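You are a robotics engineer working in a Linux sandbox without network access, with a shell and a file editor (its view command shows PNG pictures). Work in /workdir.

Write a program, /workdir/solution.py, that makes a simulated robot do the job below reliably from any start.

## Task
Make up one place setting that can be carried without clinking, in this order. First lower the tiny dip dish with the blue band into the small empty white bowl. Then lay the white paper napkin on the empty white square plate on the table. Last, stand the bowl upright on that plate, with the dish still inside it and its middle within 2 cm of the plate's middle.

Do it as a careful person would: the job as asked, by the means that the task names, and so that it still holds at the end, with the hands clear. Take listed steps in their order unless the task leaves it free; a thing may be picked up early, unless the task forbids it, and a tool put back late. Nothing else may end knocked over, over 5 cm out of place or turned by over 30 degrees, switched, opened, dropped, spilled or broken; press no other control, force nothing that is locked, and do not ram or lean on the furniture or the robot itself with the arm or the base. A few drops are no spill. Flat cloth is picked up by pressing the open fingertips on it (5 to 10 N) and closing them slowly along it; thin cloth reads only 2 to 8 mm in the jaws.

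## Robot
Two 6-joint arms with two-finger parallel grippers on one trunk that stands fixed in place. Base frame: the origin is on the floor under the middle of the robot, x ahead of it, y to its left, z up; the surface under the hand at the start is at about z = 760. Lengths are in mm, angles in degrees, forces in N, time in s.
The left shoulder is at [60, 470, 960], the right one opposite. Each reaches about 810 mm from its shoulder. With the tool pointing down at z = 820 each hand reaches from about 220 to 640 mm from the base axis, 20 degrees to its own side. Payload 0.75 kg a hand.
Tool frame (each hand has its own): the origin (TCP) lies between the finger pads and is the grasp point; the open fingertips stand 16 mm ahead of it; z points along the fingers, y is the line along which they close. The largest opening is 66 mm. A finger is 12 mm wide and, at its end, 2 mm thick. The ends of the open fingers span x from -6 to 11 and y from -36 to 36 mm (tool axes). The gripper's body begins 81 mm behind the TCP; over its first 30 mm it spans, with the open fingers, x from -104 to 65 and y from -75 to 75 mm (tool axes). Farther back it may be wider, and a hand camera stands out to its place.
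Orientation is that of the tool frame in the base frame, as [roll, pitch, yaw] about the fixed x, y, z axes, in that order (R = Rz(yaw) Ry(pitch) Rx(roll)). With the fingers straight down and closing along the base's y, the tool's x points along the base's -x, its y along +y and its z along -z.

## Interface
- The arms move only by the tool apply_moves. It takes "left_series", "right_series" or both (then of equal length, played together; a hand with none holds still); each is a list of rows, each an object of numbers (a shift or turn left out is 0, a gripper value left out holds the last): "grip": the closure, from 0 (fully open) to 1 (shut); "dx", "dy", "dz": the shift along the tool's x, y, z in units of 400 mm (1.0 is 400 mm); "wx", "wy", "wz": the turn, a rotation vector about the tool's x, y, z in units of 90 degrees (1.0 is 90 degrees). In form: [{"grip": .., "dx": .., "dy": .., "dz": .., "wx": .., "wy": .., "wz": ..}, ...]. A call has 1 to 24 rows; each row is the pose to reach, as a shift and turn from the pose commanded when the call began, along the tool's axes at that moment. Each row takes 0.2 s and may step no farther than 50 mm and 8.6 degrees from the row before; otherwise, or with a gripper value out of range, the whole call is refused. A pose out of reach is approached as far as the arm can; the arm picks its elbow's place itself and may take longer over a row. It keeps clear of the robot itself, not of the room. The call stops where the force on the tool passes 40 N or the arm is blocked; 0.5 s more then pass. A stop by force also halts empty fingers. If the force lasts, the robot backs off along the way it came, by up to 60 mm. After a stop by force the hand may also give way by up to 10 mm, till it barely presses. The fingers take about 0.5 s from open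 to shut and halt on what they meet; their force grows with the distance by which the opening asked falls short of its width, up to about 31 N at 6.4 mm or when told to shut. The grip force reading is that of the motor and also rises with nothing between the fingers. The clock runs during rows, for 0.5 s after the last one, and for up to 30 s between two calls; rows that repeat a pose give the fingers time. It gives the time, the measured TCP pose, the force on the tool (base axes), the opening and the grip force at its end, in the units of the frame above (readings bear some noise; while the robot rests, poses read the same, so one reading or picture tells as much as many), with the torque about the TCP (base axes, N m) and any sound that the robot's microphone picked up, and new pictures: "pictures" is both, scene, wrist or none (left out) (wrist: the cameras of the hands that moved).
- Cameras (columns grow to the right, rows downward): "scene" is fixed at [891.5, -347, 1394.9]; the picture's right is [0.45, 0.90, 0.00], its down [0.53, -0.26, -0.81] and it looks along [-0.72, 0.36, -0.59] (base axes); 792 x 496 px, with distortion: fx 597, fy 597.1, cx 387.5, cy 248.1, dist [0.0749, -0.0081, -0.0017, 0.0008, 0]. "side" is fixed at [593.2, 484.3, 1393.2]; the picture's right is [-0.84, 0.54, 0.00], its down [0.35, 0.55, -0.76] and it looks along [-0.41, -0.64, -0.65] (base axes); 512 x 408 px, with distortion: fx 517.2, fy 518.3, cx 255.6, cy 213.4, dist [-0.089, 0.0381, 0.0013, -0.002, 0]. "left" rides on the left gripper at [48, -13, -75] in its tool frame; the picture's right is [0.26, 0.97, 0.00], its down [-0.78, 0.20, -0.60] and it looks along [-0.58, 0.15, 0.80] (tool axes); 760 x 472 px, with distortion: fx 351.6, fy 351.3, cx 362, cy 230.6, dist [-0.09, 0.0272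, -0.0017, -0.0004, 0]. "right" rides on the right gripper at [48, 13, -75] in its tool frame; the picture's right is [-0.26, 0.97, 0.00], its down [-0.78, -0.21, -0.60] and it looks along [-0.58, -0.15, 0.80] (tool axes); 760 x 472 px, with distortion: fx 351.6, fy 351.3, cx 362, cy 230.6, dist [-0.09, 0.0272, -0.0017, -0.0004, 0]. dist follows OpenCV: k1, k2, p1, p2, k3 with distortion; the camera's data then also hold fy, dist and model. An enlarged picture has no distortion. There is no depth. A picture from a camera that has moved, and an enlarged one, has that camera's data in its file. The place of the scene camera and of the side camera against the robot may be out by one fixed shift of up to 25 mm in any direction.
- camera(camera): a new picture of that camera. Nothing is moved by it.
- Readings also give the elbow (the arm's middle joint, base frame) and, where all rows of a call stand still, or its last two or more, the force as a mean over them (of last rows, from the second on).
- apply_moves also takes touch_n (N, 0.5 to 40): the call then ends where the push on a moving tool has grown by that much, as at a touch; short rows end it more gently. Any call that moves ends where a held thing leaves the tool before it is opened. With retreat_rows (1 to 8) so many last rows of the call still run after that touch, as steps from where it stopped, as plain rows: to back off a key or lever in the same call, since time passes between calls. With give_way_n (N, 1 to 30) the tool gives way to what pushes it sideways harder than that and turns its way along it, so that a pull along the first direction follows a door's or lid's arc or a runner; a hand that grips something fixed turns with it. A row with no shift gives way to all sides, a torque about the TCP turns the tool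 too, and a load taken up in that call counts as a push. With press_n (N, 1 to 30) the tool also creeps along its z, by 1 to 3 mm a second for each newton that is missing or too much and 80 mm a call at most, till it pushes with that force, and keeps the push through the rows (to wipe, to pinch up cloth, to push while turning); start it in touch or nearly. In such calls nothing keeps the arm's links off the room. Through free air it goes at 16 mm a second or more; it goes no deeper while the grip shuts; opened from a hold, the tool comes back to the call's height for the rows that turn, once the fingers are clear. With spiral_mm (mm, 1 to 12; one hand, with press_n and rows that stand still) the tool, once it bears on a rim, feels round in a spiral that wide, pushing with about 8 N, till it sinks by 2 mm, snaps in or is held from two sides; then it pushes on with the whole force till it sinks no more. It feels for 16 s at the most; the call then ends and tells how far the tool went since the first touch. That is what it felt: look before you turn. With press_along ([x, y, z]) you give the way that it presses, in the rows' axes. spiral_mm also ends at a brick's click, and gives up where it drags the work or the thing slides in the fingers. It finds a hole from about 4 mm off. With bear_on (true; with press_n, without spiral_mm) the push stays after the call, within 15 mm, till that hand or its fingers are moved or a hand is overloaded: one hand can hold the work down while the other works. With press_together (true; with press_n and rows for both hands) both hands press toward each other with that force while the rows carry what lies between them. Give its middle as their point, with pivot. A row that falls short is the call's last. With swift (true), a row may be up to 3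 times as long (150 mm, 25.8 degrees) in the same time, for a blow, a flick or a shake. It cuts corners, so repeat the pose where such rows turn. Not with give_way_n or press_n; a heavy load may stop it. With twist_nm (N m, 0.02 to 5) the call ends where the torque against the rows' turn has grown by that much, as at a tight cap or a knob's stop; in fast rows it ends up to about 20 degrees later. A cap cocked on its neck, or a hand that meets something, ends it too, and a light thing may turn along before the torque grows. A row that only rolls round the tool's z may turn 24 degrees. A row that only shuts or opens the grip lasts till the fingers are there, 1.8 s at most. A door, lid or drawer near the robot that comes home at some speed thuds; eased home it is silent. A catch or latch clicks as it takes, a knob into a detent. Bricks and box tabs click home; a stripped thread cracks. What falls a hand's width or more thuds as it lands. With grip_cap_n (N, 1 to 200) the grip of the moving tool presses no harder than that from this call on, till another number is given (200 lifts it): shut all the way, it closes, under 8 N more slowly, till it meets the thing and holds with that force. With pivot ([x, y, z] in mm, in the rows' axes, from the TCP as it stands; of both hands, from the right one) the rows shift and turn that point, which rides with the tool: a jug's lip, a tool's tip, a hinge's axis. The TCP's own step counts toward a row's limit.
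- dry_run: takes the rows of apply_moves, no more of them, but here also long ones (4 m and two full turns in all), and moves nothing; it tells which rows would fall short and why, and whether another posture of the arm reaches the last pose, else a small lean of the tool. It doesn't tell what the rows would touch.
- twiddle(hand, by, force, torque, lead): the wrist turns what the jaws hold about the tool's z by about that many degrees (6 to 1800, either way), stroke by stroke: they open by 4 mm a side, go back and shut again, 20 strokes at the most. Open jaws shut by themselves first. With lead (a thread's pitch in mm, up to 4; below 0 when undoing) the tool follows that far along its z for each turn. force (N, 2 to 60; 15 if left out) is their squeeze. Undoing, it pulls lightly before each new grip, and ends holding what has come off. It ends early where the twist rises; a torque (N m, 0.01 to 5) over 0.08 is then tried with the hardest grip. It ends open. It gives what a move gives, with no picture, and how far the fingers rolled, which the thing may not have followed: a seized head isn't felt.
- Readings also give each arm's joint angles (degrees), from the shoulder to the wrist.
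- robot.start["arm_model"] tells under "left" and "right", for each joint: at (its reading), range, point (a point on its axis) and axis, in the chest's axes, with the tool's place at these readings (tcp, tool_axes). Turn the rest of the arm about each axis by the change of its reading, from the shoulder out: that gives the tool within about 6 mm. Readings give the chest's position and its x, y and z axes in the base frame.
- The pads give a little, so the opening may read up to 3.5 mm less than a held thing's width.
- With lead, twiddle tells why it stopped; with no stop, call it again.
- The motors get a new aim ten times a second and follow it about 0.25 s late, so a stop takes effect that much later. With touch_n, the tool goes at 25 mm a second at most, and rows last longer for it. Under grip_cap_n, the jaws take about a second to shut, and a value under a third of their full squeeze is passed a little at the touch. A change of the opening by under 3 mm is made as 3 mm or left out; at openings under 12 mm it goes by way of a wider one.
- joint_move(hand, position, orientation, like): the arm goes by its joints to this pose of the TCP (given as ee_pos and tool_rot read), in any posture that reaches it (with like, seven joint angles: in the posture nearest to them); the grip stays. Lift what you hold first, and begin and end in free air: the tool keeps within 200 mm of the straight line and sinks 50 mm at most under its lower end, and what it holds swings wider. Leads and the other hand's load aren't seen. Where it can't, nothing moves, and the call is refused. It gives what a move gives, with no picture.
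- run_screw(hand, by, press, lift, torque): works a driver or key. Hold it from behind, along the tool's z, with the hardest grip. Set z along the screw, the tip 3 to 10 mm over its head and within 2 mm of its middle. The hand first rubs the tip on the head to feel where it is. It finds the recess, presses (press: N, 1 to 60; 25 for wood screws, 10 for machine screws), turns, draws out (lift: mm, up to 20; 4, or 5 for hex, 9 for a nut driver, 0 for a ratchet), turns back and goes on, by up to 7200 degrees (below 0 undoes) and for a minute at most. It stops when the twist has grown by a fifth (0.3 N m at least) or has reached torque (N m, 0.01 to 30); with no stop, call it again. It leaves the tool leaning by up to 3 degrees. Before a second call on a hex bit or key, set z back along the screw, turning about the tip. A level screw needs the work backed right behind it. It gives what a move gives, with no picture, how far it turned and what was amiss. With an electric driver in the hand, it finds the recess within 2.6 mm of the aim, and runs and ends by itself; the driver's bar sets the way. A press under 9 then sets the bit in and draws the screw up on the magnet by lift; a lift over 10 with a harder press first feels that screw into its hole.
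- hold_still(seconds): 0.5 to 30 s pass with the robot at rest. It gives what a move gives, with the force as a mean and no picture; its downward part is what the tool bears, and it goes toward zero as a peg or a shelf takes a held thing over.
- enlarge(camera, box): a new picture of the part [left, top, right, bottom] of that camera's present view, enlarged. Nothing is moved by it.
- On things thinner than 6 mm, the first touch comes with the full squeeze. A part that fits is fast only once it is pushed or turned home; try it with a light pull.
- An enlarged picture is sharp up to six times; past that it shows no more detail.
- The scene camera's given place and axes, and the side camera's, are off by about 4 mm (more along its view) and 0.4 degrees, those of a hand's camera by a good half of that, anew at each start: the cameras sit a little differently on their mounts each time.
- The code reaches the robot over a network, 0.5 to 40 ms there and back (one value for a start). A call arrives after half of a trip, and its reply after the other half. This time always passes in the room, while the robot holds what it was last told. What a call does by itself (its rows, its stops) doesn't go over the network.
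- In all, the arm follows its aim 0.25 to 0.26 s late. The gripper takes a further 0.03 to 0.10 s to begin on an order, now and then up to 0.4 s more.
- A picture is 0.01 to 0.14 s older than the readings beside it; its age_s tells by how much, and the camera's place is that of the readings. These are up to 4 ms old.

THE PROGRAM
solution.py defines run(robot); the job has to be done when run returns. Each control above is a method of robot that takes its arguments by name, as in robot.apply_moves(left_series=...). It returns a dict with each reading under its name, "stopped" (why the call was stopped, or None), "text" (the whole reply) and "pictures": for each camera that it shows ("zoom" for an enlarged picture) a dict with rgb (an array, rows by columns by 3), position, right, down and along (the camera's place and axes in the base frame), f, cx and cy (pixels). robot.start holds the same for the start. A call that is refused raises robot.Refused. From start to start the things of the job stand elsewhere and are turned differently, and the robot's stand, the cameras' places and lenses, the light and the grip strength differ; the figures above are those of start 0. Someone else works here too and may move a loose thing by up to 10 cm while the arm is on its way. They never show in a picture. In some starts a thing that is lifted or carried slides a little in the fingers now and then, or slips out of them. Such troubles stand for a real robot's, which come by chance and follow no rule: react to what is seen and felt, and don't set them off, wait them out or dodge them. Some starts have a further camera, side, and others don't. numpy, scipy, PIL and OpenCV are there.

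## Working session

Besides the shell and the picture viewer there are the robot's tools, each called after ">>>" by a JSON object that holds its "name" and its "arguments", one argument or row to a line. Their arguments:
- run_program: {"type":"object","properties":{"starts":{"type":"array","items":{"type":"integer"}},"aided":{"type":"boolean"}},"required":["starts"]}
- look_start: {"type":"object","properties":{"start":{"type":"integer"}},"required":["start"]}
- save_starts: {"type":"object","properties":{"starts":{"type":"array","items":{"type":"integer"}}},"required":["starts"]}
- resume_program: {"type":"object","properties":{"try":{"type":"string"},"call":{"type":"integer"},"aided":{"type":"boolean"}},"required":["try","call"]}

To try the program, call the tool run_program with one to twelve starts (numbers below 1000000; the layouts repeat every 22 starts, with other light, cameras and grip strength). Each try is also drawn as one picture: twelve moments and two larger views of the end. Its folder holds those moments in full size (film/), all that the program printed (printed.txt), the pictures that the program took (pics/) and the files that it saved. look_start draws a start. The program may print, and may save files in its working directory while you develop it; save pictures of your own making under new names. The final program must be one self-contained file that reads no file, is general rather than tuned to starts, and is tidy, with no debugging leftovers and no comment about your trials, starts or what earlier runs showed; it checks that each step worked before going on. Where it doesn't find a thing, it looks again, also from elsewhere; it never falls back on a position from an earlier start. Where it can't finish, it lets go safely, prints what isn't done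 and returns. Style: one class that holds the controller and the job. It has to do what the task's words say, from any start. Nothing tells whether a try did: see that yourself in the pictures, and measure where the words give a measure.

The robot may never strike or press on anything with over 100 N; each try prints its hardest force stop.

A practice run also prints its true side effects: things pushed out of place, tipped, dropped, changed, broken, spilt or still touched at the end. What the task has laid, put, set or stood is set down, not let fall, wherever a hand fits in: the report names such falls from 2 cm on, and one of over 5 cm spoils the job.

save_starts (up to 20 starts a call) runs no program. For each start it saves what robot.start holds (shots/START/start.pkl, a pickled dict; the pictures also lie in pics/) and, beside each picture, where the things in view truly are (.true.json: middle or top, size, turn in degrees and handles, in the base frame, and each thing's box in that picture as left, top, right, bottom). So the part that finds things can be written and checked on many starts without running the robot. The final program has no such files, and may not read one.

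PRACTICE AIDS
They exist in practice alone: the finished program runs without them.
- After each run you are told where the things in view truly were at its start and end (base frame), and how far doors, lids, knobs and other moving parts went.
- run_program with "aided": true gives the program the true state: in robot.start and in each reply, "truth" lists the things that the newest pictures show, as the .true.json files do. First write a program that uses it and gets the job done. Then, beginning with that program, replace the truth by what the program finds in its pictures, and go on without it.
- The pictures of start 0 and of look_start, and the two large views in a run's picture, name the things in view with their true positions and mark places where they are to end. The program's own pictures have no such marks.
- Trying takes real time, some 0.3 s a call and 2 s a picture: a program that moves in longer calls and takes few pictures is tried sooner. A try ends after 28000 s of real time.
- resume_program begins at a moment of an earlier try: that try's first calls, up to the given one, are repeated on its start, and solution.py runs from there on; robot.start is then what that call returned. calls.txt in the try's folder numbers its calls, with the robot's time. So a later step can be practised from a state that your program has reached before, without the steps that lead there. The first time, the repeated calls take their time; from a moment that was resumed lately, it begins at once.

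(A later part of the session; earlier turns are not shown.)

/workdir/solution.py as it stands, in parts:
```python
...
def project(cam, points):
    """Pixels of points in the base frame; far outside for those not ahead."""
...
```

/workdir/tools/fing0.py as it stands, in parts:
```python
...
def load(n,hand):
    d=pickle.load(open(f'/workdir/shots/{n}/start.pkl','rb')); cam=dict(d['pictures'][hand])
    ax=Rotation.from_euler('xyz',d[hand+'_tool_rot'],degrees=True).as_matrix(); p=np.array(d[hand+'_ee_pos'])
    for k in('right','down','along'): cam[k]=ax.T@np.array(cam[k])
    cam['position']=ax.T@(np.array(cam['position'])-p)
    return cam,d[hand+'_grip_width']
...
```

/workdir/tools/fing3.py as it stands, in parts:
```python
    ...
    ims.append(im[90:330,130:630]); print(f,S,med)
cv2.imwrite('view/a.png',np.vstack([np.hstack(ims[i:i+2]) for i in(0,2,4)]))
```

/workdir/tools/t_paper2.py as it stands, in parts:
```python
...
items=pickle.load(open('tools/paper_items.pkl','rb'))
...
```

>>> {"name": "run_program", "arguments": {
  "starts": [300,301,302,303,304,305,306,307,308,309,310]
}}

```text
start 300: the program ran to its end; ended at 141 s after 90 calls; force stops 0; side effects: none; picture: runs/044_start300/film.png
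truly, at the start (base frame, mm): dip dish middle [661.0, -161.0, 775.0], turned -14.0 degrees; small bowl middle [406.0, 1.0, 788.0], turned -82.0 degrees; paper napkin middle [390.0, -440.0, 761.0], its own corners [[329.0, -405.0, 760.0], [349.0, -497.0, 760.0], [445.0, -479.0, 760.0], [427.0, -386.0, 761.0]], 100% lying open; plate at the table edge middle [415.0, -214.0, 770.0], turned -178.0 degrees; wrapper roller handle middle [258.0, 170.0, 817.0], turned to -0.0 degrees (shut 0.0, open 30.0); dough disc middle [412.0, 228.0, 765.0]; wrapper roller middle [241.0, 294.0, 780.0], turned to 0.0 degrees (shut 0.0, open 360.0); dough disc middle [347.0, 305.0, 765.0]; dough piece middle [552.0, 371.0, 772.0]; flour bowl middle [727.0, 33.0, 790.0], turned -90.0 degrees; dumpling middle [705.0, -434.0, 774.0]; wrapper roller swivel middle [226.0, 429.0, 781.0], turned to 0.0 degrees (shut 0.0, open 360.0); dough piece middle [622.0, 326.0, 772.0]
truly, at the end (base frame, mm): dip dish middle [399.0, -211.0, 798.0], turned -102.0 degrees; small bowl middle [400.0, -215.0, 797.0], turned -167.0 degrees; paper napkin middle [412.0, -213.0, 771.0], its own corners [[356.0, -180.0, 771.0], [369.0, -245.0, 790.0], [461.0, -257.0, 772.0], [452.0, -163.0, 773.0]], 90% lying open; plate at the table edge middle [402.0, -215.0, 770.0], turned -179.0 degrees; wrapper roller swivel middle [226.0, 429.0, 781.0], turned to 0.0 degrees (shut 0.0, open 360.0); wrapper roller middle [241.0, 294.0, 780.0], turned to 0.0 degrees (shut 0.0, open 360.0); dough disc middle [347.0, 305.0, 765.0]; finished dumpling wrapper middle [331.0, 638.0, 769.0], its own corners [[302.0, 668.0, 769.0], [303.0, 610.0, 769.0], [361.0, 608.0, 770.0], [360.0, 667.0, 769.0]], 100% lying open; finished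 dumpling wrapper middle [336.0, 644.0, 770.0], its own corners [[307.0, 673.0, 770.0], [308.0, 617.0, 770.0], [364.0, 615.0, 770.0], [364.0, 672.0, 771.0]], 100% lying open; plate of wrappers middle [327.0, 654.0, 770.0], turned -88.0 degrees; finished dumpling wrapper middle [329.0, 660.0, 772.0], its own corners [[298.0, 691.0, 770.0], [298.0, 630.0, 772.0], [361.0, 628.0, 771.0], [360.0, 690.0, 772.0]], 100% lying open; finished dumpling wrapper middle [373.0, 646.0, 774.0], its own corners [[346.0, 674.0, 776.0], [345.0, 618.0, 773.0], [404.0, 622.0, 776.0], [401.0, 673.0, 775.0]], 100% lying open; finished dumpling wrapper middle [316.0, 681.0, 771.0], its own corners [[288.0, 710.0, 772.0], [285.0, 652.0, 770.0], [347.0, 656.0, 772.0], [346.0, 709.0, 771.0]], 100% lying open; wrapper roller handle middle [258.0, 170.0, 817.0], turned to -0.0 degrees (shut 0.0, open 30.0); finished dumpling wrapper middle [358.0, 701.0, 772.0], its own corners [[331.0, 731.0, 775.0], [330.0, 669.0, 770.0], [388.0, 676.0, 771.0], [388.0, 728.0, 779.0]], 100% lying open; dough disc middle [412.0, 228.0, 765.0]
truly, parts that move: wrapper roller handle turns from 0 (shut) to 30 (open) degrees: -0 at the start, -0 to -0 on the way, -0 at the end; wrapper roller turns from 0 (shut) to 360 (open) degrees: 0 at the start, 0 to 0 on the way, 0 at the end; wrapper roller swivel turns from 0 (shut) to 360 (open) degrees: 0 at the start, 0 to 0 on the way, 0 at the end

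start 301: the program ran to its end; ended at 142 s after 93 calls; force stops 0; side effects: none; picture: runs/044_start301/film.png
truly, at the start (base frame, mm): dip dish middle [533.0, 49.0, 775.0], turned 21.0 degrees; small bowl middle [321.0, 127.0, 788.0], turned 95.0 degrees; paper napkin middle [390.0, -340.0, 761.0], its own corners [[329.0, -305.0, 760.0], [349.0, -397.0, 760.0], [445.0, -379.0, 760.0], [427.0, -286.0, 761.0]], 100% lying open; plate at the table edge middle [396.0, -161.0, 770.0], turned -163.0 degrees; wrapper roller handle middle [258.0, 270.0, 817.0], turned to -0.0 degrees (shut 0.0, open 30.0); wrapper roller middle [241.0, 394.0, 780.0], turned to 0.0 degrees (shut 0.0, open 360.0); dough disc middle [412.0, 328.0, 765.0]; dough disc middle [347.0, 405.0, 765.0]
truly, at the end (base frame, mm): dip dish middle [393.0, -162.0, 795.0], turned -1.0 degrees; small bowl middle [393.0, -162.0, 797.0], turned 25.0 degrees; paper napkin middle [395.0, -155.0, 771.0], its own corners [[332.0, -138.0, 771.0], [368.0, -200.0, 788.0], [452.0, -188.0, 773.0], [422.0, -99.0, 779.0]], 90% lying open; plate at the table edge middle [392.0, -162.0, 770.0], turned -163.0 degrees; wrapper roller middle [241.0, 394.0, 780.0], turned to 0.0 degrees (shut 0.0, open 360.0); wrapper roller swivel middle [226.0, 529.0, 781.0], turned to 0.0 degrees (shut 0.0, open 360.0); dough disc middle [347.0, 405.0, 765.0]; wrapper roller handle middle [258.0, 270.0, 817.0], turned to -0.0 degrees (shut 0.0, open 30.0); dough disc middle [412.0, 328.0, 765.0]; chopsticks middle [460.0, -660.0, 764.0], turned -2.0 degrees; dough piece middle [552.0, 471.0, 772.0]; teaspoon middle [500.0, -580.0, 767.0], turned -10.0 degrees; dough piece middle [566.0, 497.0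, 773.0]; finished dumpling wrapper middle [331.0, 738.0, 769.0], its own corners [[302.0, 768.0, 769.0], [303.0, 710.0, 769.0], [361.0, 708.0, 770.0], [360.0, 767.0, 769.0]], 100% lying open; finished dumpling wrapper middle [336.0, 744.0, 770.0], its own corners [[307.0, 773.0, 770.0], [308.0, 717.0, 770.0], [364.0, 715.0, 770.0], [364.0, 772.0, 771.0]], 100% lying open; finished dumpling wrapper middle [373.0, 746.0, 774.0], its own corners [[346.0, 774.0, 776.0], [345.0, 718.0, 773.0], [404.0, 722.0, 776.0], [401.0, 773.0, 775.0]], 100% lying open
truly, parts that move: wrapper roller handle turns from 0 (shut) to 30 (open) degrees: -0 at the start, -0 to -0 on the way, -0 at the end; wrapper roller turns from 0 (shut) to 360 (open) degrees: 0 at the start, 0 to 0 on the way, 0 at the end; wrapper roller swivel turns from 0 (shut) to 360 (open) degrees: 0 at the start, 0 to 0 on the way, 0 at the end

start 302: the program ran to its end; ended at 143 s after 93 calls; force stops 0; side effects: none; picture: runs/044_start302/film.png
truly, at the start (base frame, mm): dip dish middle [601.0, 98.0, 775.0], turned 24.0 degrees; small bowl middle [445.0, 108.0, 788.0], turned -27.0 degrees; paper napkin middle [440.0, -290.0, 761.0], its own corners [[379.0, -255.0, 760.0], [399.0, -347.0, 760.0], [495.0, -329.0, 760.0], [477.0, -236.0, 761.0]], 100% lying open; plate at the table edge middle [386.0, -115.0, 770.0], turned 2.0 degrees; wrapper roller handle middle [308.0, 320.0, 817.0], turned to -0.0 degrees (shut 0.0, open 30.0); wrapper roller middle [291.0, 444.0, 780.0], turned to 0.0 degrees (shut 0.0, open 360.0); dough disc middle [462.0, 378.0, 765.0]; dough disc middle [397.0, 455.0, 765.0]
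truly, at the end (base frame, mm): dip dish middle [389.0, -113.0, 797.0], turned 11.0 degrees; small bowl middle [386.0, -114.0, 797.0], turned -92.0 degrees; paper napkin middle [389.0, -97.0, 771.0], its own corners [[332.0, -61.0, 772.0], [345.0, -138.0, 782.0], [437.0, -144.0, 771.0], [431.0, -49.0, 774.0]], 95% lying open; plate at the table edge middle [382.0, -115.0, 770.0], turned 3.0 degrees; wrapper roller middle [291.0, 444.0, 780.0], turned to 0.0 degrees (shut 0.0, open 360.0); wrapper roller handle middle [308.0, 320.0, 817.0], turned to -0.0 degrees (shut 0.0, open 30.0); wrapper roller swivel middle [276.0, 579.0, 781.0], turned to 0.0 degrees (shut 0.0, open 360.0); dough disc middle [397.0, 455.0, 765.0]; dough disc middle [462.0, 378.0, 765.0]; chopsticks middle [510.0, -610.0, 764.0], turned -2.0 degrees; teaspoon middle [550.0, -530.0, 767.0], turned -10.0 degrees; dough piece middle [602.0, 521.0, 772.0]; dough piece middle [616.0, 547.0, 773.0]; plate of wrappers middle [377.0, 804.0, 770.0], turned -88.0 degrees
truly, parts that move: wrapper roller handle turns from 0 (shut) to 30 (open) degrees: -0 at the start, -0 to -0 on the way, -0 at the end; wrapper roller turns from 0 (shut) to 360 (open) degrees: 0 at the start, 0 to 0 on the way, 0 at the end; wrapper roller swivel turns from 0 (shut) to 360 (open) degrees: 0 at the start, 0 to 0 on the way, 0 at the end

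start 303: the program ran to its end; ended at 205 s after 134 calls; force stops 0; side effects: none; picture: runs/044_start303/film.png
truly, at the start (base frame, mm): dip dish middle [554.0, -151.0, 775.0], turned -87.0 degrees; small bowl middle [499.0, 101.0, 788.0], turned 27.0 degrees; paper napkin middle [390.0, -340.0, 761.0], its own corners [[329.0, -305.0, 760.0], [349.0, -397.0, 760.0], [445.0, -379.0, 760.0], [427.0, -286.0, 761.0]], 100% lying open; plate at the table edge middle [311.0, -145.0, 770.0], turned 123.0 degrees; wrapper roller handle middle [259.0, 270.0, 817.0], turned to -0.0 degrees (shut 0.0, open 30.0); dough disc middle [412.0, 328.0, 765.0]; wrapper roller middle [241.0, 394.0, 780.0], turned to 0.0 degrees (shut 0.0, open 360.0); dough disc middle [347.0, 405.0, 765.0]
truly, at the end (base frame, mm): dip dish middle [296.0, -152.0, 795.0], turned -111.0 degrees; small bowl middle [296.0, -152.0, 797.0], turned -8.0 degrees; paper napkin middle [314.0, -152.0, 771.0], its own corners [[251.0, -152.0, 783.0], [293.0, -214.0, 782.0], [378.0, -169.0, 775.0], [327.0, -89.0, 773.0]], 95% lying open; plate at the table edge middle [301.0, -152.0, 770.0], turned 123.0 degrees; wrapper roller middle [241.0, 394.0, 780.0], turned to 0.0 degrees (shut 0.0, open 360.0); wrapper roller swivel middle [226.0, 529.0, 781.0], turned to 0.0 degrees (shut 0.0, open 360.0); dough disc middle [347.0, 405.0, 765.0]; wrapper roller handle middle [259.0, 270.0, 817.0], turned to -0.0 degrees (shut 0.0, open 30.0); dough disc middle [412.0, 328.0, 765.0]; chopsticks middle [460.0, -660.0, 764.0], turned -2.0 degrees; dough piece middle [552.0, 471.0, 772.0]; teaspoon middle [500.0, -580.0, 767.0], turned -10.0 degrees; dough piece middle [566.0,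 497.0, 773.0]; finished dumpling wrapper middle [331.0, 738.0, 769.0], its own corners [[302.0, 768.0, 769.0], [303.0, 710.0, 769.0], [361.0, 708.0, 770.0], [360.0, 767.0, 769.0]], 100% lying open; finished dumpling wrapper middle [336.0, 744.0, 770.0], its own corners [[308.0, 773.0, 770.0], [308.0, 717.0, 770.0], [365.0, 715.0, 770.0], [364.0, 772.0, 771.0]], 100% lying open; finished dumpling wrapper middle [373.0, 745.0, 774.0], its own corners [[346.0, 773.0, 776.0], [345.0, 718.0, 773.0], [404.0, 722.0, 776.0], [401.0, 773.0, 775.0]], 100% lying open
truly, parts that move: wrapper roller handle turns from 0 (shut) to 30 (open) degrees: -0 at the start, -0 to -0 on the way, -0 at the end; wrapper roller turns from 0 (shut) to 360 (open) degrees: 0 at the start, 0 to 0 on the way, 0 at the end; wrapper roller swivel turns from 0 (shut) to 360 (open) degrees: 0 at the start, 0 to 0 on the way, 0 at the end
Setback: the bowl hangs loose in the fingers

start 304: the program ran to its end; ended at 147 s after 97 calls; force stops 0; side effects: none; picture: runs/044_start304/film.png
truly, at the start (base frame, mm): dip dish middle [525.0, 28.0, 775.0], turned 125.0 degrees; small bowl middle [269.0, 39.0, 788.0], turned -15.0 degrees; paper napkin middle [390.0, -340.0, 761.0], its own corners [[329.0, -305.0, 760.0], [349.0, -397.0, 760.0], [445.0, -379.0, 760.0], [427.0, -286.0, 761.0]], 100% lying open; plate at the table edge middle [318.0, -164.0, 770.0], turned 165.0 degrees; wrapper roller handle middle [258.0, 270.0, 817.0], turned to -0.0 degrees (shut 0.0, open 30.0); dough disc middle [412.0, 328.0, 765.0]; wrapper roller middle [241.0, 394.0, 780.0], turned to 0.0 degrees (shut 0.0, open 360.0); dough disc middle [347.0, 405.0, 765.0]; flour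 bowl middle [727.0, 133.0, 790.0], turned -90.0 degrees
truly, at the end (base frame, mm): dip dish middle [316.0, -175.0, 795.0], turned 144.0 degrees; small bowl middle [316.0, -175.0, 797.0], turned -36.0 degrees; paper napkin middle [315.0, -174.0, 771.0], its own corners [[273.0, -217.0, 770.0], [339.0, -218.0, 792.0], [367.0, -137.0, 778.0], [274.0, -134.0, 779.0]], 78% lying open; plate at the table edge middle [316.0, -177.0, 770.0], turned 164.0 degrees; wrapper roller middle [241.0, 394.0, 780.0], turned to 0.0 degrees (shut 0.0, open 360.0); wrapper roller swivel middle [226.0, 529.0, 781.0], turned to 0.0 degrees (shut 0.0, open 360.0); dough disc middle [347.0, 405.0, 765.0]; wrapper roller handle middle [258.0, 270.0, 817.0], turned to -0.0 degrees (shut 0.0, open 30.0); dough disc middle [412.0, 328.0, 765.0]; chopsticks middle [460.0, -660.0, 764.0], turned -2.0 degrees; dough piece middle [552.0, 471.0, 772.0]; teaspoon middle [500.0, -580.0, 767.0], turned -10.0 degrees; dough piece middle [566.0, 497.0, 773.0]; finished dumpling wrapper middle [331.0, 738.0, 769.0], its own corners [[302.0, 768.0, 769.0], [303.0, 710.0, 769.0], [361.0, 708.0, 770.0], [360.0, 767.0, 769.0]], 100% lying open; finished dumpling wrapper middle [336.0, 744.0, 770.0], its own corners [[307.0, 773.0, 770.0], [308.0, 717.0, 770.0], [364.0, 715.0, 770.0], [364.0, 772.0, 771.0]], 100% lying open; finished dumpling wrapper middle [373.0, 746.0, 774.0], its own corners [[346.0, 774.0, 776.0], [345.0, 718.0, 773.0], [404.0, 722.0, 776.0], [401.0, 773.0, 775.0]], 100% lying open
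truly, parts that move: wrapper roller handle turns from 0 (shut) to 30 (open) degrees: -0 at the start, -0 to -0 on the way, -0 at the end; wrapper roller turns from 0 (shut) to 360 (open) degrees: 0 at the start, 0 to 0 on the way, 0 at the end; wrapper roller swivel turns from 0 (shut) to 360 (open) degrees: 0 at the start, 0 to 0 on the way, 0 at the end

start 305: the program ran to its end; ended at 146 s after 97 calls; force stops 0; side effects: none; picture: runs/044_start305/film.png
truly, at the start (base frame, mm): dip dish middle [557.0, 16.0, 775.0], turned 35.0 degrees; small bowl middle [289.0, 0.0, 788.0], turned 69.0 degrees; paper napkin middle [390.0, -340.0, 761.0], its own corners [[329.0, -305.0, 760.0], [349.0, -397.0, 760.0], [445.0, -379.0, 760.0], [427.0, -286.0, 761.0]], 100% lying open; plate at the table edge middle [336.0, -177.0, 770.0], turned -1.0 degrees; wrapper roller handle middle [259.0, 270.0, 817.0], turned to -0.0 degrees (shut 0.0, open 30.0); dough disc middle [412.0, 328.0, 765.0]; wrapper roller middle [241.0, 394.0, 780.0], turned to 0.0 degrees (shut 0.0, open 360.0); dough disc middle [347.0, 405.0, 765.0]
truly, at the end (base frame, mm): dip dish middle [335.0, -193.0, 795.0], turned 16.0 degrees; small bowl middle [335.0, -193.0, 797.0], turned 68.0 degrees; paper napkin middle [339.0, -214.0, 772.0], its own corners [[304.0, -264.0, 776.0], [372.0, -248.0, 798.0], [385.0, -167.0, 769.0], [291.0, -172.0, 769.0]], 90% lying open; plate at the table edge middle [336.0, -192.0, 770.0], turned 0.0 degrees; wrapper roller middle [241.0, 394.0, 780.0], turned to 0.0 degrees (shut 0.0, open 360.0); wrapper roller swivel middle [226.0, 529.0, 781.0], turned to 0.0 degrees (shut 0.0, open 360.0); dough disc middle [347.0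, 405.0, 765.0]; wrapper roller handle middle [259.0, 270.0, 817.0], turned to -0.0 degrees (shut 0.0, open 30.0); dough disc middle [412.0, 328.0, 765.0]; chopsticks middle [460.0, -660.0, 764.0], turned -2.0 degrees; dough piece middle [552.0, 471.0, 772.0]; teaspoon middle [500.0, -580.0, 767.0], turned -10.0 degrees; dough piece middle [566.0, 497.0, 773.0]; finished dumpling wrapper middle [331.0, 738.0, 769.0], its own corners [[302.0, 768.0, 769.0], [303.0, 710.0, 769.0], [361.0, 708.0, 770.0], [360.0, 767.0, 769.0]], 100% lying open; finished dumpling wrapper middle [336.0, 744.0, 770.0], its own corners [[308.0, 773.0, 770.0], [308.0, 717.0, 770.0], [365.0, 715.0, 770.0], [364.0, 772.0, 771.0]], 100% lying open; finished dumpling wrapper middle [373.0, 745.0, 774.0], its own corners [[346.0, 773.0, 776.0], [345.0, 718.0, 773.0], [404.0, 722.0, 776.0], [401.0, 773.0, 775.0]], 100% lying open
truly, parts that move: wrapper roller handle turns from 0 (shut) to 30 (open) degrees: -0 at the start, -0 to -0 on the way, -0 at the end; wrapper roller turns from 0 (shut) to 360 (open) degrees: 0 at the start, 0 to 0 on the way, 0 at the end; wrapper roller swivel turns from 0 (shut) to 360 (open) degrees: 0 at the start, 0 to 0 on the way, 0 at the end

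start 306: the program ran to its end; ended at 182 s after 121 calls; force stops 0; side effects: none; picture: runs/044_start306/film.png
truly, at the start (base frame, mm): dip dish middle [588.0, -32.0, 775.0], turned 104.0 degrees; small bowl middle [354.0, 78.0, 788.0], turned 31.0 degrees; paper napkin middle [390.0, -340.0, 761.0], its own corners [[329.0, -305.0, 760.0], [349.0, -397.0, 760.0], [445.0, -379.0, 760.0], [427.0, -286.0, 761.0]], 100% lying open; plate at the table edge middle [324.0, -152.0, 770.0], turned 166.0 degrees; wrapper roller handle middle [258.0, 270.0, 817.0], turned to -0.0 degrees (shut 0.0, open 30.0); dough disc middle [412.0, 328.0, 765.0]; wrapper roller middle [241.0, 394.0, 780.0], turned to 0.0 degrees (shut 0.0, open 360.0); dough disc middle [347.0, 405.0, 765.0]
truly, at the end (base frame, mm): dip dish middle [320.0, -158.0, 795.0], turned 89.0 degrees; small bowl middle [320.0, -158.0, 797.0], turned 12.0 degrees; paper napkin middle [331.0, -157.0, 771.0], its own corners [[281.0, -191.0, 787.0], [358.0, -211.0, 785.0], [392.0, -130.0, 773.0], [302.0, -101.0, 772.0]], 92% lying open; plate at the table edge middle [321.0, -164.0, 770.0], turned 166.0 degrees; wrapper roller middle [241.0, 394.0, 780.0], turned to 0.0 degrees (shut 0.0, open 360.0); wrapper roller swivel middle [226.0, 529.0, 781.0], turned to 0.0 degrees (shut 0.0, open 360.0); dough disc middle [347.0, 405.0, 765.0]; wrapper roller handle middle [258.0, 270.0, 817.0], turned to -0.0 degrees (shut 0.0, open 30.0); dough disc middle [412.0, 328.0, 765.0]; chopsticks middle [460.0, -660.0, 764.0], turned -2.0 degrees; dough piece middle [552.0, 471.0, 772.0]; teaspoon middle [500.0, -580.0, 767.0], turned -10.0 degrees; dough piece middle [566.0, 497.0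, 773.0]; finished dumpling wrapper middle [331.0, 738.0, 769.0], its own corners [[302.0, 768.0, 769.0], [303.0, 710.0, 769.0], [361.0, 708.0, 770.0], [360.0, 767.0, 769.0]], 100% lying open; finished dumpling wrapper middle [336.0, 744.0, 770.0], its own corners [[307.0, 773.0, 770.0], [308.0, 717.0, 770.0], [364.0, 715.0, 770.0], [364.0, 772.0, 771.0]], 100% lying open; finished dumpling wrapper middle [373.0, 746.0, 774.0], its own corners [[346.0, 774.0, 776.0], [345.0, 718.0, 773.0], [404.0, 722.0, 776.0], [401.0, 773.0, 775.0]], 100% lying open
truly, parts that move: wrapper roller handle turns from 0 (shut) to 30 (open) degrees: -0 at the start, -0 to -0 on the way, -0 at the end; wrapper roller turns from 0 (shut) to 360 (open) degrees: 0 at the start, 0 to 0 on the way, 0 at the end; wrapper roller swivel turns from 0 (shut) to 360 (open) degrees: 0 at the start, 0 to 0 on the way, 0 at the end
Setback: the fingers shut on too little of the napkin

start 307: the program ran to its end; ended at 207 s after 127 calls; force stops 0; side effects: none; picture: runs/044_start307/film.png
truly, at the start (base frame, mm): dip dish middle [601.0, -54.0, 775.0], turned -168.0 degrees; small bowl middle [365.0, 126.0, 788.0], turned -103.0 degrees; paper napkin middle [390.0, -340.0, 761.0], its own corners [[329.0, -305.0, 760.0], [349.0, -397.0, 760.0], [445.0, -379.0, 760.0], [427.0, -286.0, 761.0]], 100% lying open; plate at the table edge middle [337.0, -155.0, 770.0], turned -172.0 degrees; wrapper roller handle middle [258.0, 270.0, 817.0], turned to -0.0 degrees (shut 0.0, open 30.0); dough disc middle [412.0, 328.0, 765.0]; wrapper roller middle [241.0, 394.0, 780.0], turned to 0.0 degrees (shut 0.0, open 360.0); dough disc middle [347.0, 405.0, 765.0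]
truly, at the end (base frame, mm): dip dish middle [332.0, -151.0, 795.0], turned 94.0 degrees; small bowl middle [332.0, -150.0, 797.0], turned 147.0 degrees; paper napkin middle [321.0, -149.0, 772.0], its own corners [[262.0, -130.0, 777.0], [285.0, -198.0, 774.0], [377.0, -183.0, 772.0], [347.0, -96.0, 783.0]], 88% lying open; plate at the table edge middle [330.0, -155.0, 770.0], turned -171.0 degrees; wrapper roller middle [241.0, 394.0, 780.0], turned to 0.0 degrees (shut 0.0, open 360.0); wrapper roller swivel middle [226.0, 529.0, 781.0], turned to 0.0 degrees (shut 0.0, open 360.0); dough disc middle [347.0, 405.0, 765.0]; wrapper roller handle middle [258.0, 270.0, 817.0], turned to -0.0 degrees (shut 0.0, open 30.0); dough disc middle [412.0, 328.0, 765.0]; chopsticks middle [460.0, -660.0, 764.0], turned -2.0 degrees; dough piece middle [552.0, 471.0, 772.0]; teaspoon middle [500.0, -580.0, 767.0], turned -10.0 degrees; dough piece middle [566.0, 497.0, 773.0]; finished dumpling wrapper middle [331.0, 738.0, 769.0], its own corners [[302.0, 768.0, 769.0], [303.0, 710.0, 769.0], [361.0, 708.0, 770.0], [360.0, 767.0, 769.0]], 100% lying open; finished dumpling wrapper middle [336.0, 744.0, 770.0], its own corners [[307.0, 773.0, 770.0], [308.0, 717.0, 770.0], [364.0, 715.0, 770.0], [364.0, 772.0, 771.0]], 100% lying open; finished dumpling wrapper middle [373.0, 746.0, 774.0], its own corners [[346.0, 774.0, 776.0], [345.0, 718.0, 773.0], [404.0, 722.0, 776.0], [401.0, 773.0, 775.0]], 100% lying open
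truly, parts that move: wrapper roller handle turns from 0 (shut) to 30 (open) degrees: -0 at the start, -0 to -0 on the way, -0 at the end; wrapper roller turns from 0 (shut) to 360 (open) degrees: 0 at the start, 0 to 0 on the way, 0 at the end; wrapper roller swivel turns from 0 (shut) to 360 (open) degrees: 0 at the start, 0 to 0 on the way, 0 at the end
Setback: the napkin stayed behind

start 308: the program ran to its end; ended at 142 s after 95 calls; force stops 0; side effects: none; picture: runs/044_start308/film.png
truly, at the start (base frame, mm): dip dish middle [514.0, 39.0, 775.0], turned -154.0 degrees; small bowl middle [364.0, 113.0, 788.0], turned -164.0 degrees; paper napkin middle [390.0, -340.0, 761.0], its own corners [[329.0, -305.0, 760.0], [349.0, -397.0, 760.0], [445.0, -379.0, 760.0], [427.0, -286.0, 761.0]], 100% lying open; plate at the table edge middle [335.0, -156.0, 770.0], turned 84.0 degrees; wrapper roller handle middle [258.0, 270.0, 817.0], turned to -0.0 degrees (shut 0.0, open 30.0); dough disc middle [412.0, 328.0, 765.0]; wrapper roller middle [241.0, 394.0, 780.0], turned to 0.0 degrees (shut 0.0, open 360.0); dough disc middle [347.0, 405.0, 765.0]
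truly, at the end (base frame, mm): dip dish middle [338.0, -171.0, 795.0], turned -178.0 degrees; small bowl middle [338.0, -171.0, 797.0], turned 130.0 degrees; paper napkin middle [336.0, -157.0, 772.0], its own corners [[297.0, -208.0, 770.0], [365.0, -205.0, 789.0], [386.0, -113.0, 775.0], [292.0, -112.0, 781.0]], 91% lying open; plate at the table edge middle [335.0, -169.0, 770.0], turned 83.0 degrees; wrapper roller middle [241.0, 394.0, 780.0], turned to 0.0 degrees (shut 0.0, open 360.0); wrapper roller swivel middle [226.0, 529.0, 781.0], turned to 0.0 degrees (shut 0.0, open 360.0); dough disc middle [347.0, 405.0, 765.0]; wrapper roller handle middle [258.0, 270.0, 817.0], turned to -0.0 degrees (shut 0.0, open 30.0); dough disc middle [412.0, 328.0, 765.0]; chopsticks middle [460.0, -660.0, 764.0], turned -2.0 degrees; dough piece middle [552.0, 471.0, 772.0]; teaspoon middle [500.0, -580.0, 767.0], turned -10.0 degrees; dough piece middle [566.0, 497.0, 773.0]; finished dumpling wrapper middle [331.0, 738.0, 769.0], its own corners [[302.0, 768.0, 769.0], [303.0, 710.0, 769.0], [361.0, 708.0, 770.0], [360.0, 767.0, 769.0]], 100% lying open; finished dumpling wrapper middle [336.0, 744.0, 770.0], its own corners [[307.0, 773.0, 770.0], [308.0, 717.0, 770.0], [364.0, 715.0, 770.0], [364.0, 772.0, 771.0]], 100% lying open; finished dumpling wrapper middle [373.0, 746.0, 774.0], its own corners [[346.0, 774.0, 776.0], [345.0, 718.0, 773.0], [404.0, 722.0, 776.0], [401.0, 773.0, 775.0]], 100% lying open
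truly, parts that move: wrapper roller handle turns from 0 (shut) to 30 (open) degrees: -0 at the start, -0 to -0 on the way, -0 at the end; wrapper roller turns from 0 (shut) to 360 (open) degrees: 0 at the start, 0 to 0 on the way, 0 at the end; wrapper roller swivel turns from 0 (shut) to 360 (open) degrees: 0 at the start, 0 to 0 on the way, 0 at the end

start 309: the program ran to its end; ended at 183 s after 120 calls; force stops 0; side effects: none; picture: runs/044_start309/film.png
truly, at the start (base frame, mm): dip dish middle [662.0, -168.0, 775.0], turned 108.0 degrees; small bowl middle [433.0, 80.0, 788.0], turned 146.0 degrees; paper napkin middle [440.0, -390.0, 761.0], its own corners [[379.0, -355.0, 760.0], [399.0, -447.0, 760.0], [495.0, -429.0, 760.0], [477.0, -336.0, 761.0]], 100% lying open; plate at the table edge middle [420.0, -200.0, 770.0], turned -90.0 degrees; wrapper roller handle middle [309.0, 220.0, 817.0], turned to -0.0 degrees (shut 0.0, open 30.0); dough disc middle [462.0, 278.0, 765.0]; wrapper roller middle [291.0, 344.0, 780.0], turned to 0.0 degrees (shut 0.0, open 360.0); dough disc middle [397.0, 355.0, 765.0]
truly, at the end (base frame, mm): dip dish middle [409.0, -206.0, 797.0], turned 130.0 degrees; small bowl middle [407.0, -201.0, 797.0], turned 137.0 degrees; paper napkin middle [412.0, -198.0, 772.0], its own corners [[371.0, -170.0, 799.0], [369.0, -232.0, 789.0], [455.0, -248.0, 771.0], [458.0, -153.0, 774.0]], 89% lying open; plate at the table edge middle [407.0, -200.0, 770.0], turned -90.0 degrees; wrapper roller swivel middle [276.0, 479.0, 781.0], turned to 0.0 degrees (shut 0.0, open 360.0); wrapper roller middle [291.0, 344.0, 780.0], turned to 0.0 degrees (shut 0.0, open 360.0); dough disc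 middle [397.0, 355.0, 765.0]; wrapper roller handle middle [309.0, 220.0, 817.0], turned to -0.0 degrees (shut 0.0, open 30.0); dough disc middle [462.0, 278.0, 765.0]; finished dumpling wrapper middle [381.0, 688.0, 769.0], its own corners [[352.0, 717.0, 769.0], [353.0, 660.0, 769.0], [411.0, 658.0, 770.0], [410.0, 717.0, 769.0]], 100% lying open; finished dumpling wrapper middle [386.0, 694.0, 770.0], its own corners [[358.0, 723.0, 770.0], [358.0, 667.0, 770.0], [415.0, 665.0, 770.0], [414.0, 722.0, 771.0]], 100% lying open; plate of wrappers middle [377.0, 704.0, 770.0], turned -88.0 degrees; finished dumpling wrapper middle [379.0, 710.0, 772.0], its own corners [[348.0, 741.0, 770.0], [348.0, 680.0, 772.0], [411.0, 678.0, 771.0], [410.0, 740.0, 772.0]], 100% lying open; finished dumpling wrapper middle [423.0, 695.0, 774.0], its own corners [[396.0, 723.0, 776.0], [395.0, 668.0, 773.0], [454.0, 672.0, 776.0], [451.0, 723.0, 775.0]], 100% lying open; finished dumpling wrapper middle [366.0, 731.0, 771.0], its own corners [[338.0, 760.0, 772.0], [335.0, 702.0, 770.0], [397.0, 706.0, 772.0], [396.0, 759.0, 771.0]], 100% lying open; dough piece middle [602.0, 421.0, 772.0]
truly, parts that move: wrapper roller handle turns from 0 (shut) to 30 (open) degrees: -0 at the start, -0 to -0 on the way, -0 at the end; wrapper roller turns from 0 (shut) to 360 (open) degrees: 0 at the start, 0 to 0 on the way, 0 at the end; wrapper roller swivel turns from 0 (shut) to 360 (open) degrees: 0 at the start, 0 to 0 on the way, 0 at the end
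Setback: the bowl is gone from under the fingers

start 310: the program ran to its end; ended at 174 s after 111 calls; force stops 0; side effects: none; picture: runs/044_start310/film.png
truly, at the start (base frame, mm): dip dish middle [556.0, 144.0, 775.0], turned -7.0 degrees; small bowl middle [355.0, 161.0, 788.0], turned 150.0 degrees; paper napkin middle [440.0, -240.0, 761.0], its own corners [[379.0, -205.0, 760.0], [399.0, -297.0, 760.0], [495.0, -279.0, 760.0], [477.0, -186.0, 761.0]], 100% lying open; plate at the table edge middle [398.0, -68.0, 770.0], turned -171.0 degrees; wrapper roller handle middle [308.0, 370.0, 817.0], turned to -0.0 degrees (shut 0.0, open 30.0); dough disc middle [462.0, 428.0, 765.0]; wrapper roller middle [291.0, 494.0, 780.0], turned to 0.0 degrees (shut 0.0, open 360.0)
truly, at the end (base frame, mm): dip dish middle [389.0, -73.0, 795.0], turned -116.0 degrees; small bowl middle [389.0, -73.0, 797.0], turned 90.0 degrees; paper napkin middle [395.0, -63.0, 771.0], its own corners [[342.0, -40.0, 793.0], [359.0, -109.0, 791.0], [450.0, -101.0, 772.0], [429.0, -9.0, 773.0]], 94% lying open; plate at the table edge middle [387.0, -69.0, 770.0], turned -171.0 degrees; wrapper roller handle middle [308.0, 370.0, 817.0], turned to -0.0 degrees (shut 0.0, open 30.0); wrapper roller middle [291.0, 494.0, 780.0], turned to 0.0 degrees (shut 0.0, open 360.0); dough disc middle [397.0, 505.0, 765.0]; wrapper roller swivel middle [276.0, 629.0, 781.0], turned to 0.0 degrees (shut 0.0, open 360.0); dough disc middle [462.0, 428.0, 765.0]; chopsticks middle [510.0, -560.0, 764.0], turned -2.0 degrees; teaspoon middle [550.0, -480.0, 767.0], turned -10.0 degrees; dough piece middle [602.0, 571.0, 772.0]; dough piece middle [616.0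, 597.0, 773.0]
truly, parts that move: wrapper roller handle turns from 0 (shut) to 30 (open) degrees: -0 at the start, -0 to -0 on the way, -0 at the end; wrapper roller turns from 0 (shut) to 360 (open) degrees: 0 at the start, 0 to 0 on the way, 0 at the end; wrapper roller swivel turns from 0 (shut) to 360 (open) degrees: 0 at the start, 0 to 0 on the way, 0 at the end
Setback: stopped in row 5 (left hand): the held thing left the tool; the commanded pose is now the measured one
```

View /workdir/runs/044_start310/film.png

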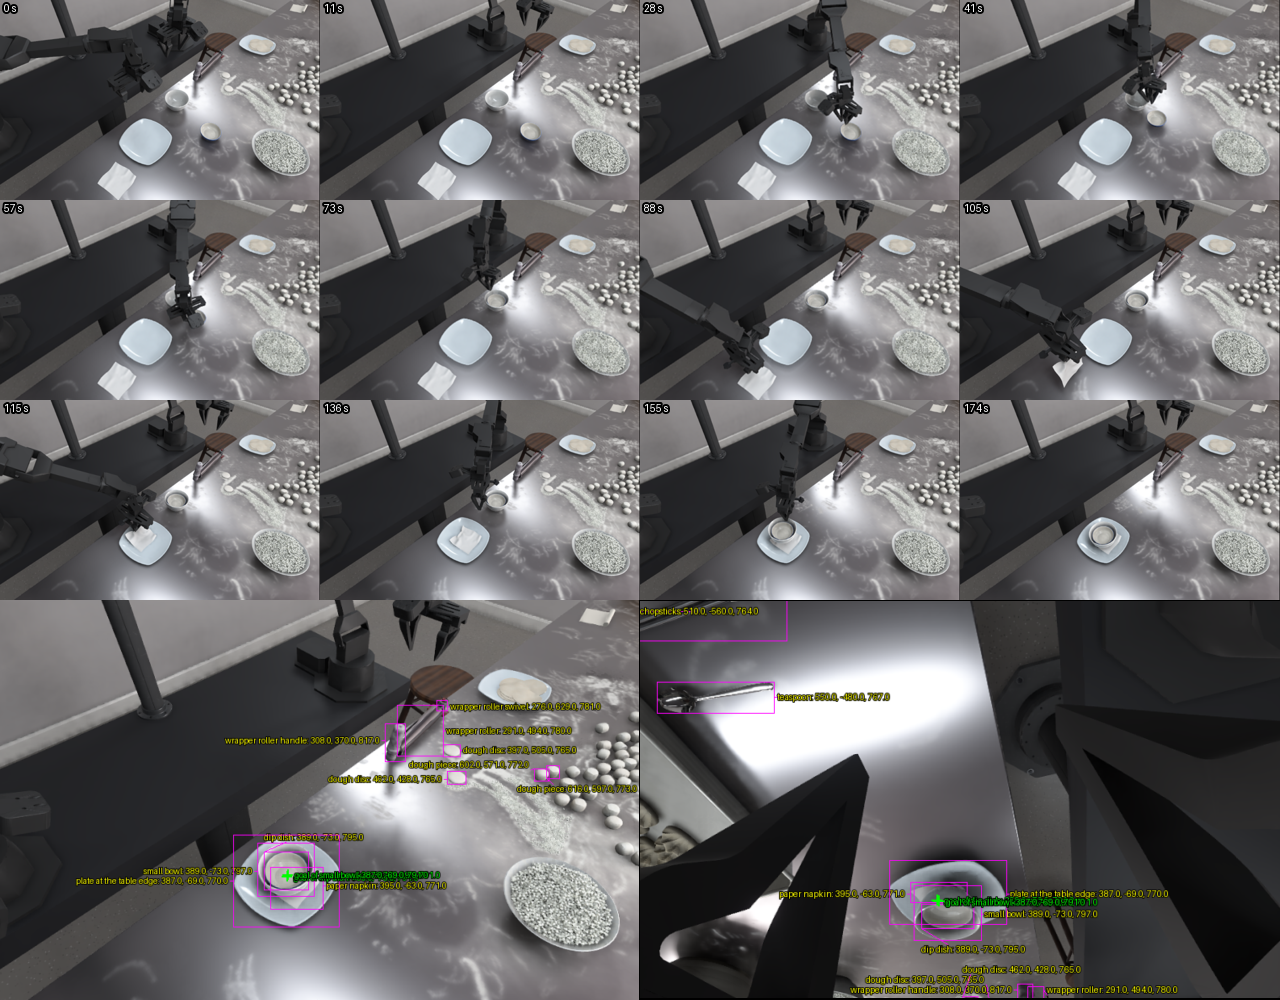

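```bash
cd /workdir && ls runs/044_start310 runs/044_start310/film; for s in 303 307 309 310; do echo == $s; cat runs/044_start$s/printed.txt; grep -n -i "stop\|left the tool\|sound\|thud" runs/044_start$s/calls.txt | head -12; done; head -5 runs/044_start310/calls.txt
```

```text
runs/044_start310:
calls.txt
film
film.png
pics
printed.txt
solution.py

runs/044_start310/film:
00_0s.png
01_11s.png
02_28s.png
03_41s.png
04_57s.png
05_73s.png
06_88s.png
07_105s.png
08_115s.png
09_136s.png
10_155s.png
11_174s.png
== 303
Setback: the bowl hangs loose in the fingers
== 307
Setback: the napkin stayed behind
== 309
Setback: the bowl is gone from under the fingers
== 310
Setback: stopped in row 5 (left hand): the held thing left the tool; the commanded pose is now the measured one
1 0.9 s joint_move
2 5.6 s apply_moves
3 6.4 s joint_move
4 11.0 s apply_moves
5 11.0 s camera
```

```bash
cd /workdir && python3 - <<'E'
import glob,cv2,numpy as np,json
from PIL import Image
ends={300:(402,-215),301:(392,-162),302:(382,-115),303:(301,-152),304:(316,-177),305:(336,-192),306:(321,-164),307:(330,-155),308:(335,-169),309:(407,-200),310:(387,-69)}
import solution as S
tiles=[]
for s,p in ends.items():
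    f=sorted(glob.glob(f'runs/044_start{s}/film/*.png'))[-1]
    im=cv2.imread(f)
    js=sorted(glob.glob(f'runs/044_start{s}/pics/*scene*.json'))
    c=json.load(open(js[0])) if js else None
    if s==300: print(im.shape,js[:1],c)
    try:
        cam={k:np.array(v) if isinstance(v,list) else v for k,v in c.items()}
        u,v=S.project(cam,np.array([p[0],p[1],790.]))[0]
    except Exception as e:
        print(e); u,v=330,330
    u,v=int(u),int(v); t=cv2.getRectSubPix(im,(170,140),(u,v)); t=cv2.resize(t,None,fx=2.2,fy=2.2,interpolation=cv2.INTER_CUBIC)
    cv2.putText(t,str(s),(4,18),0,0.6,(0,255,255),2); tiles.append(t)
tiles.append(tiles[0]*0)
cv2.imwrite('view/a.png',np.vstack([np.hstack(tiles[i:i+4]) for i in (0,4,8)]))
E
```

```text
(400, 640, 3) ['runs/044_start300/pics/000_scene.json'] {'position': [883.9, 115.1, 1586.7], 'right': [-0.3973, 0.9177, 0.0], 'down': [0.7373, 0.3192, -0.5954], 'along': [-0.5463, -0.2365, -0.8035], 'f': 659.0, 'cx': 387.5, 'cy': 248.1, 'fy': 659.2, 'dist': [0.0749, -0.0081, -0.0017, 0.0008, 0], 'model': 'radial', 'age_s': 0.032}
```

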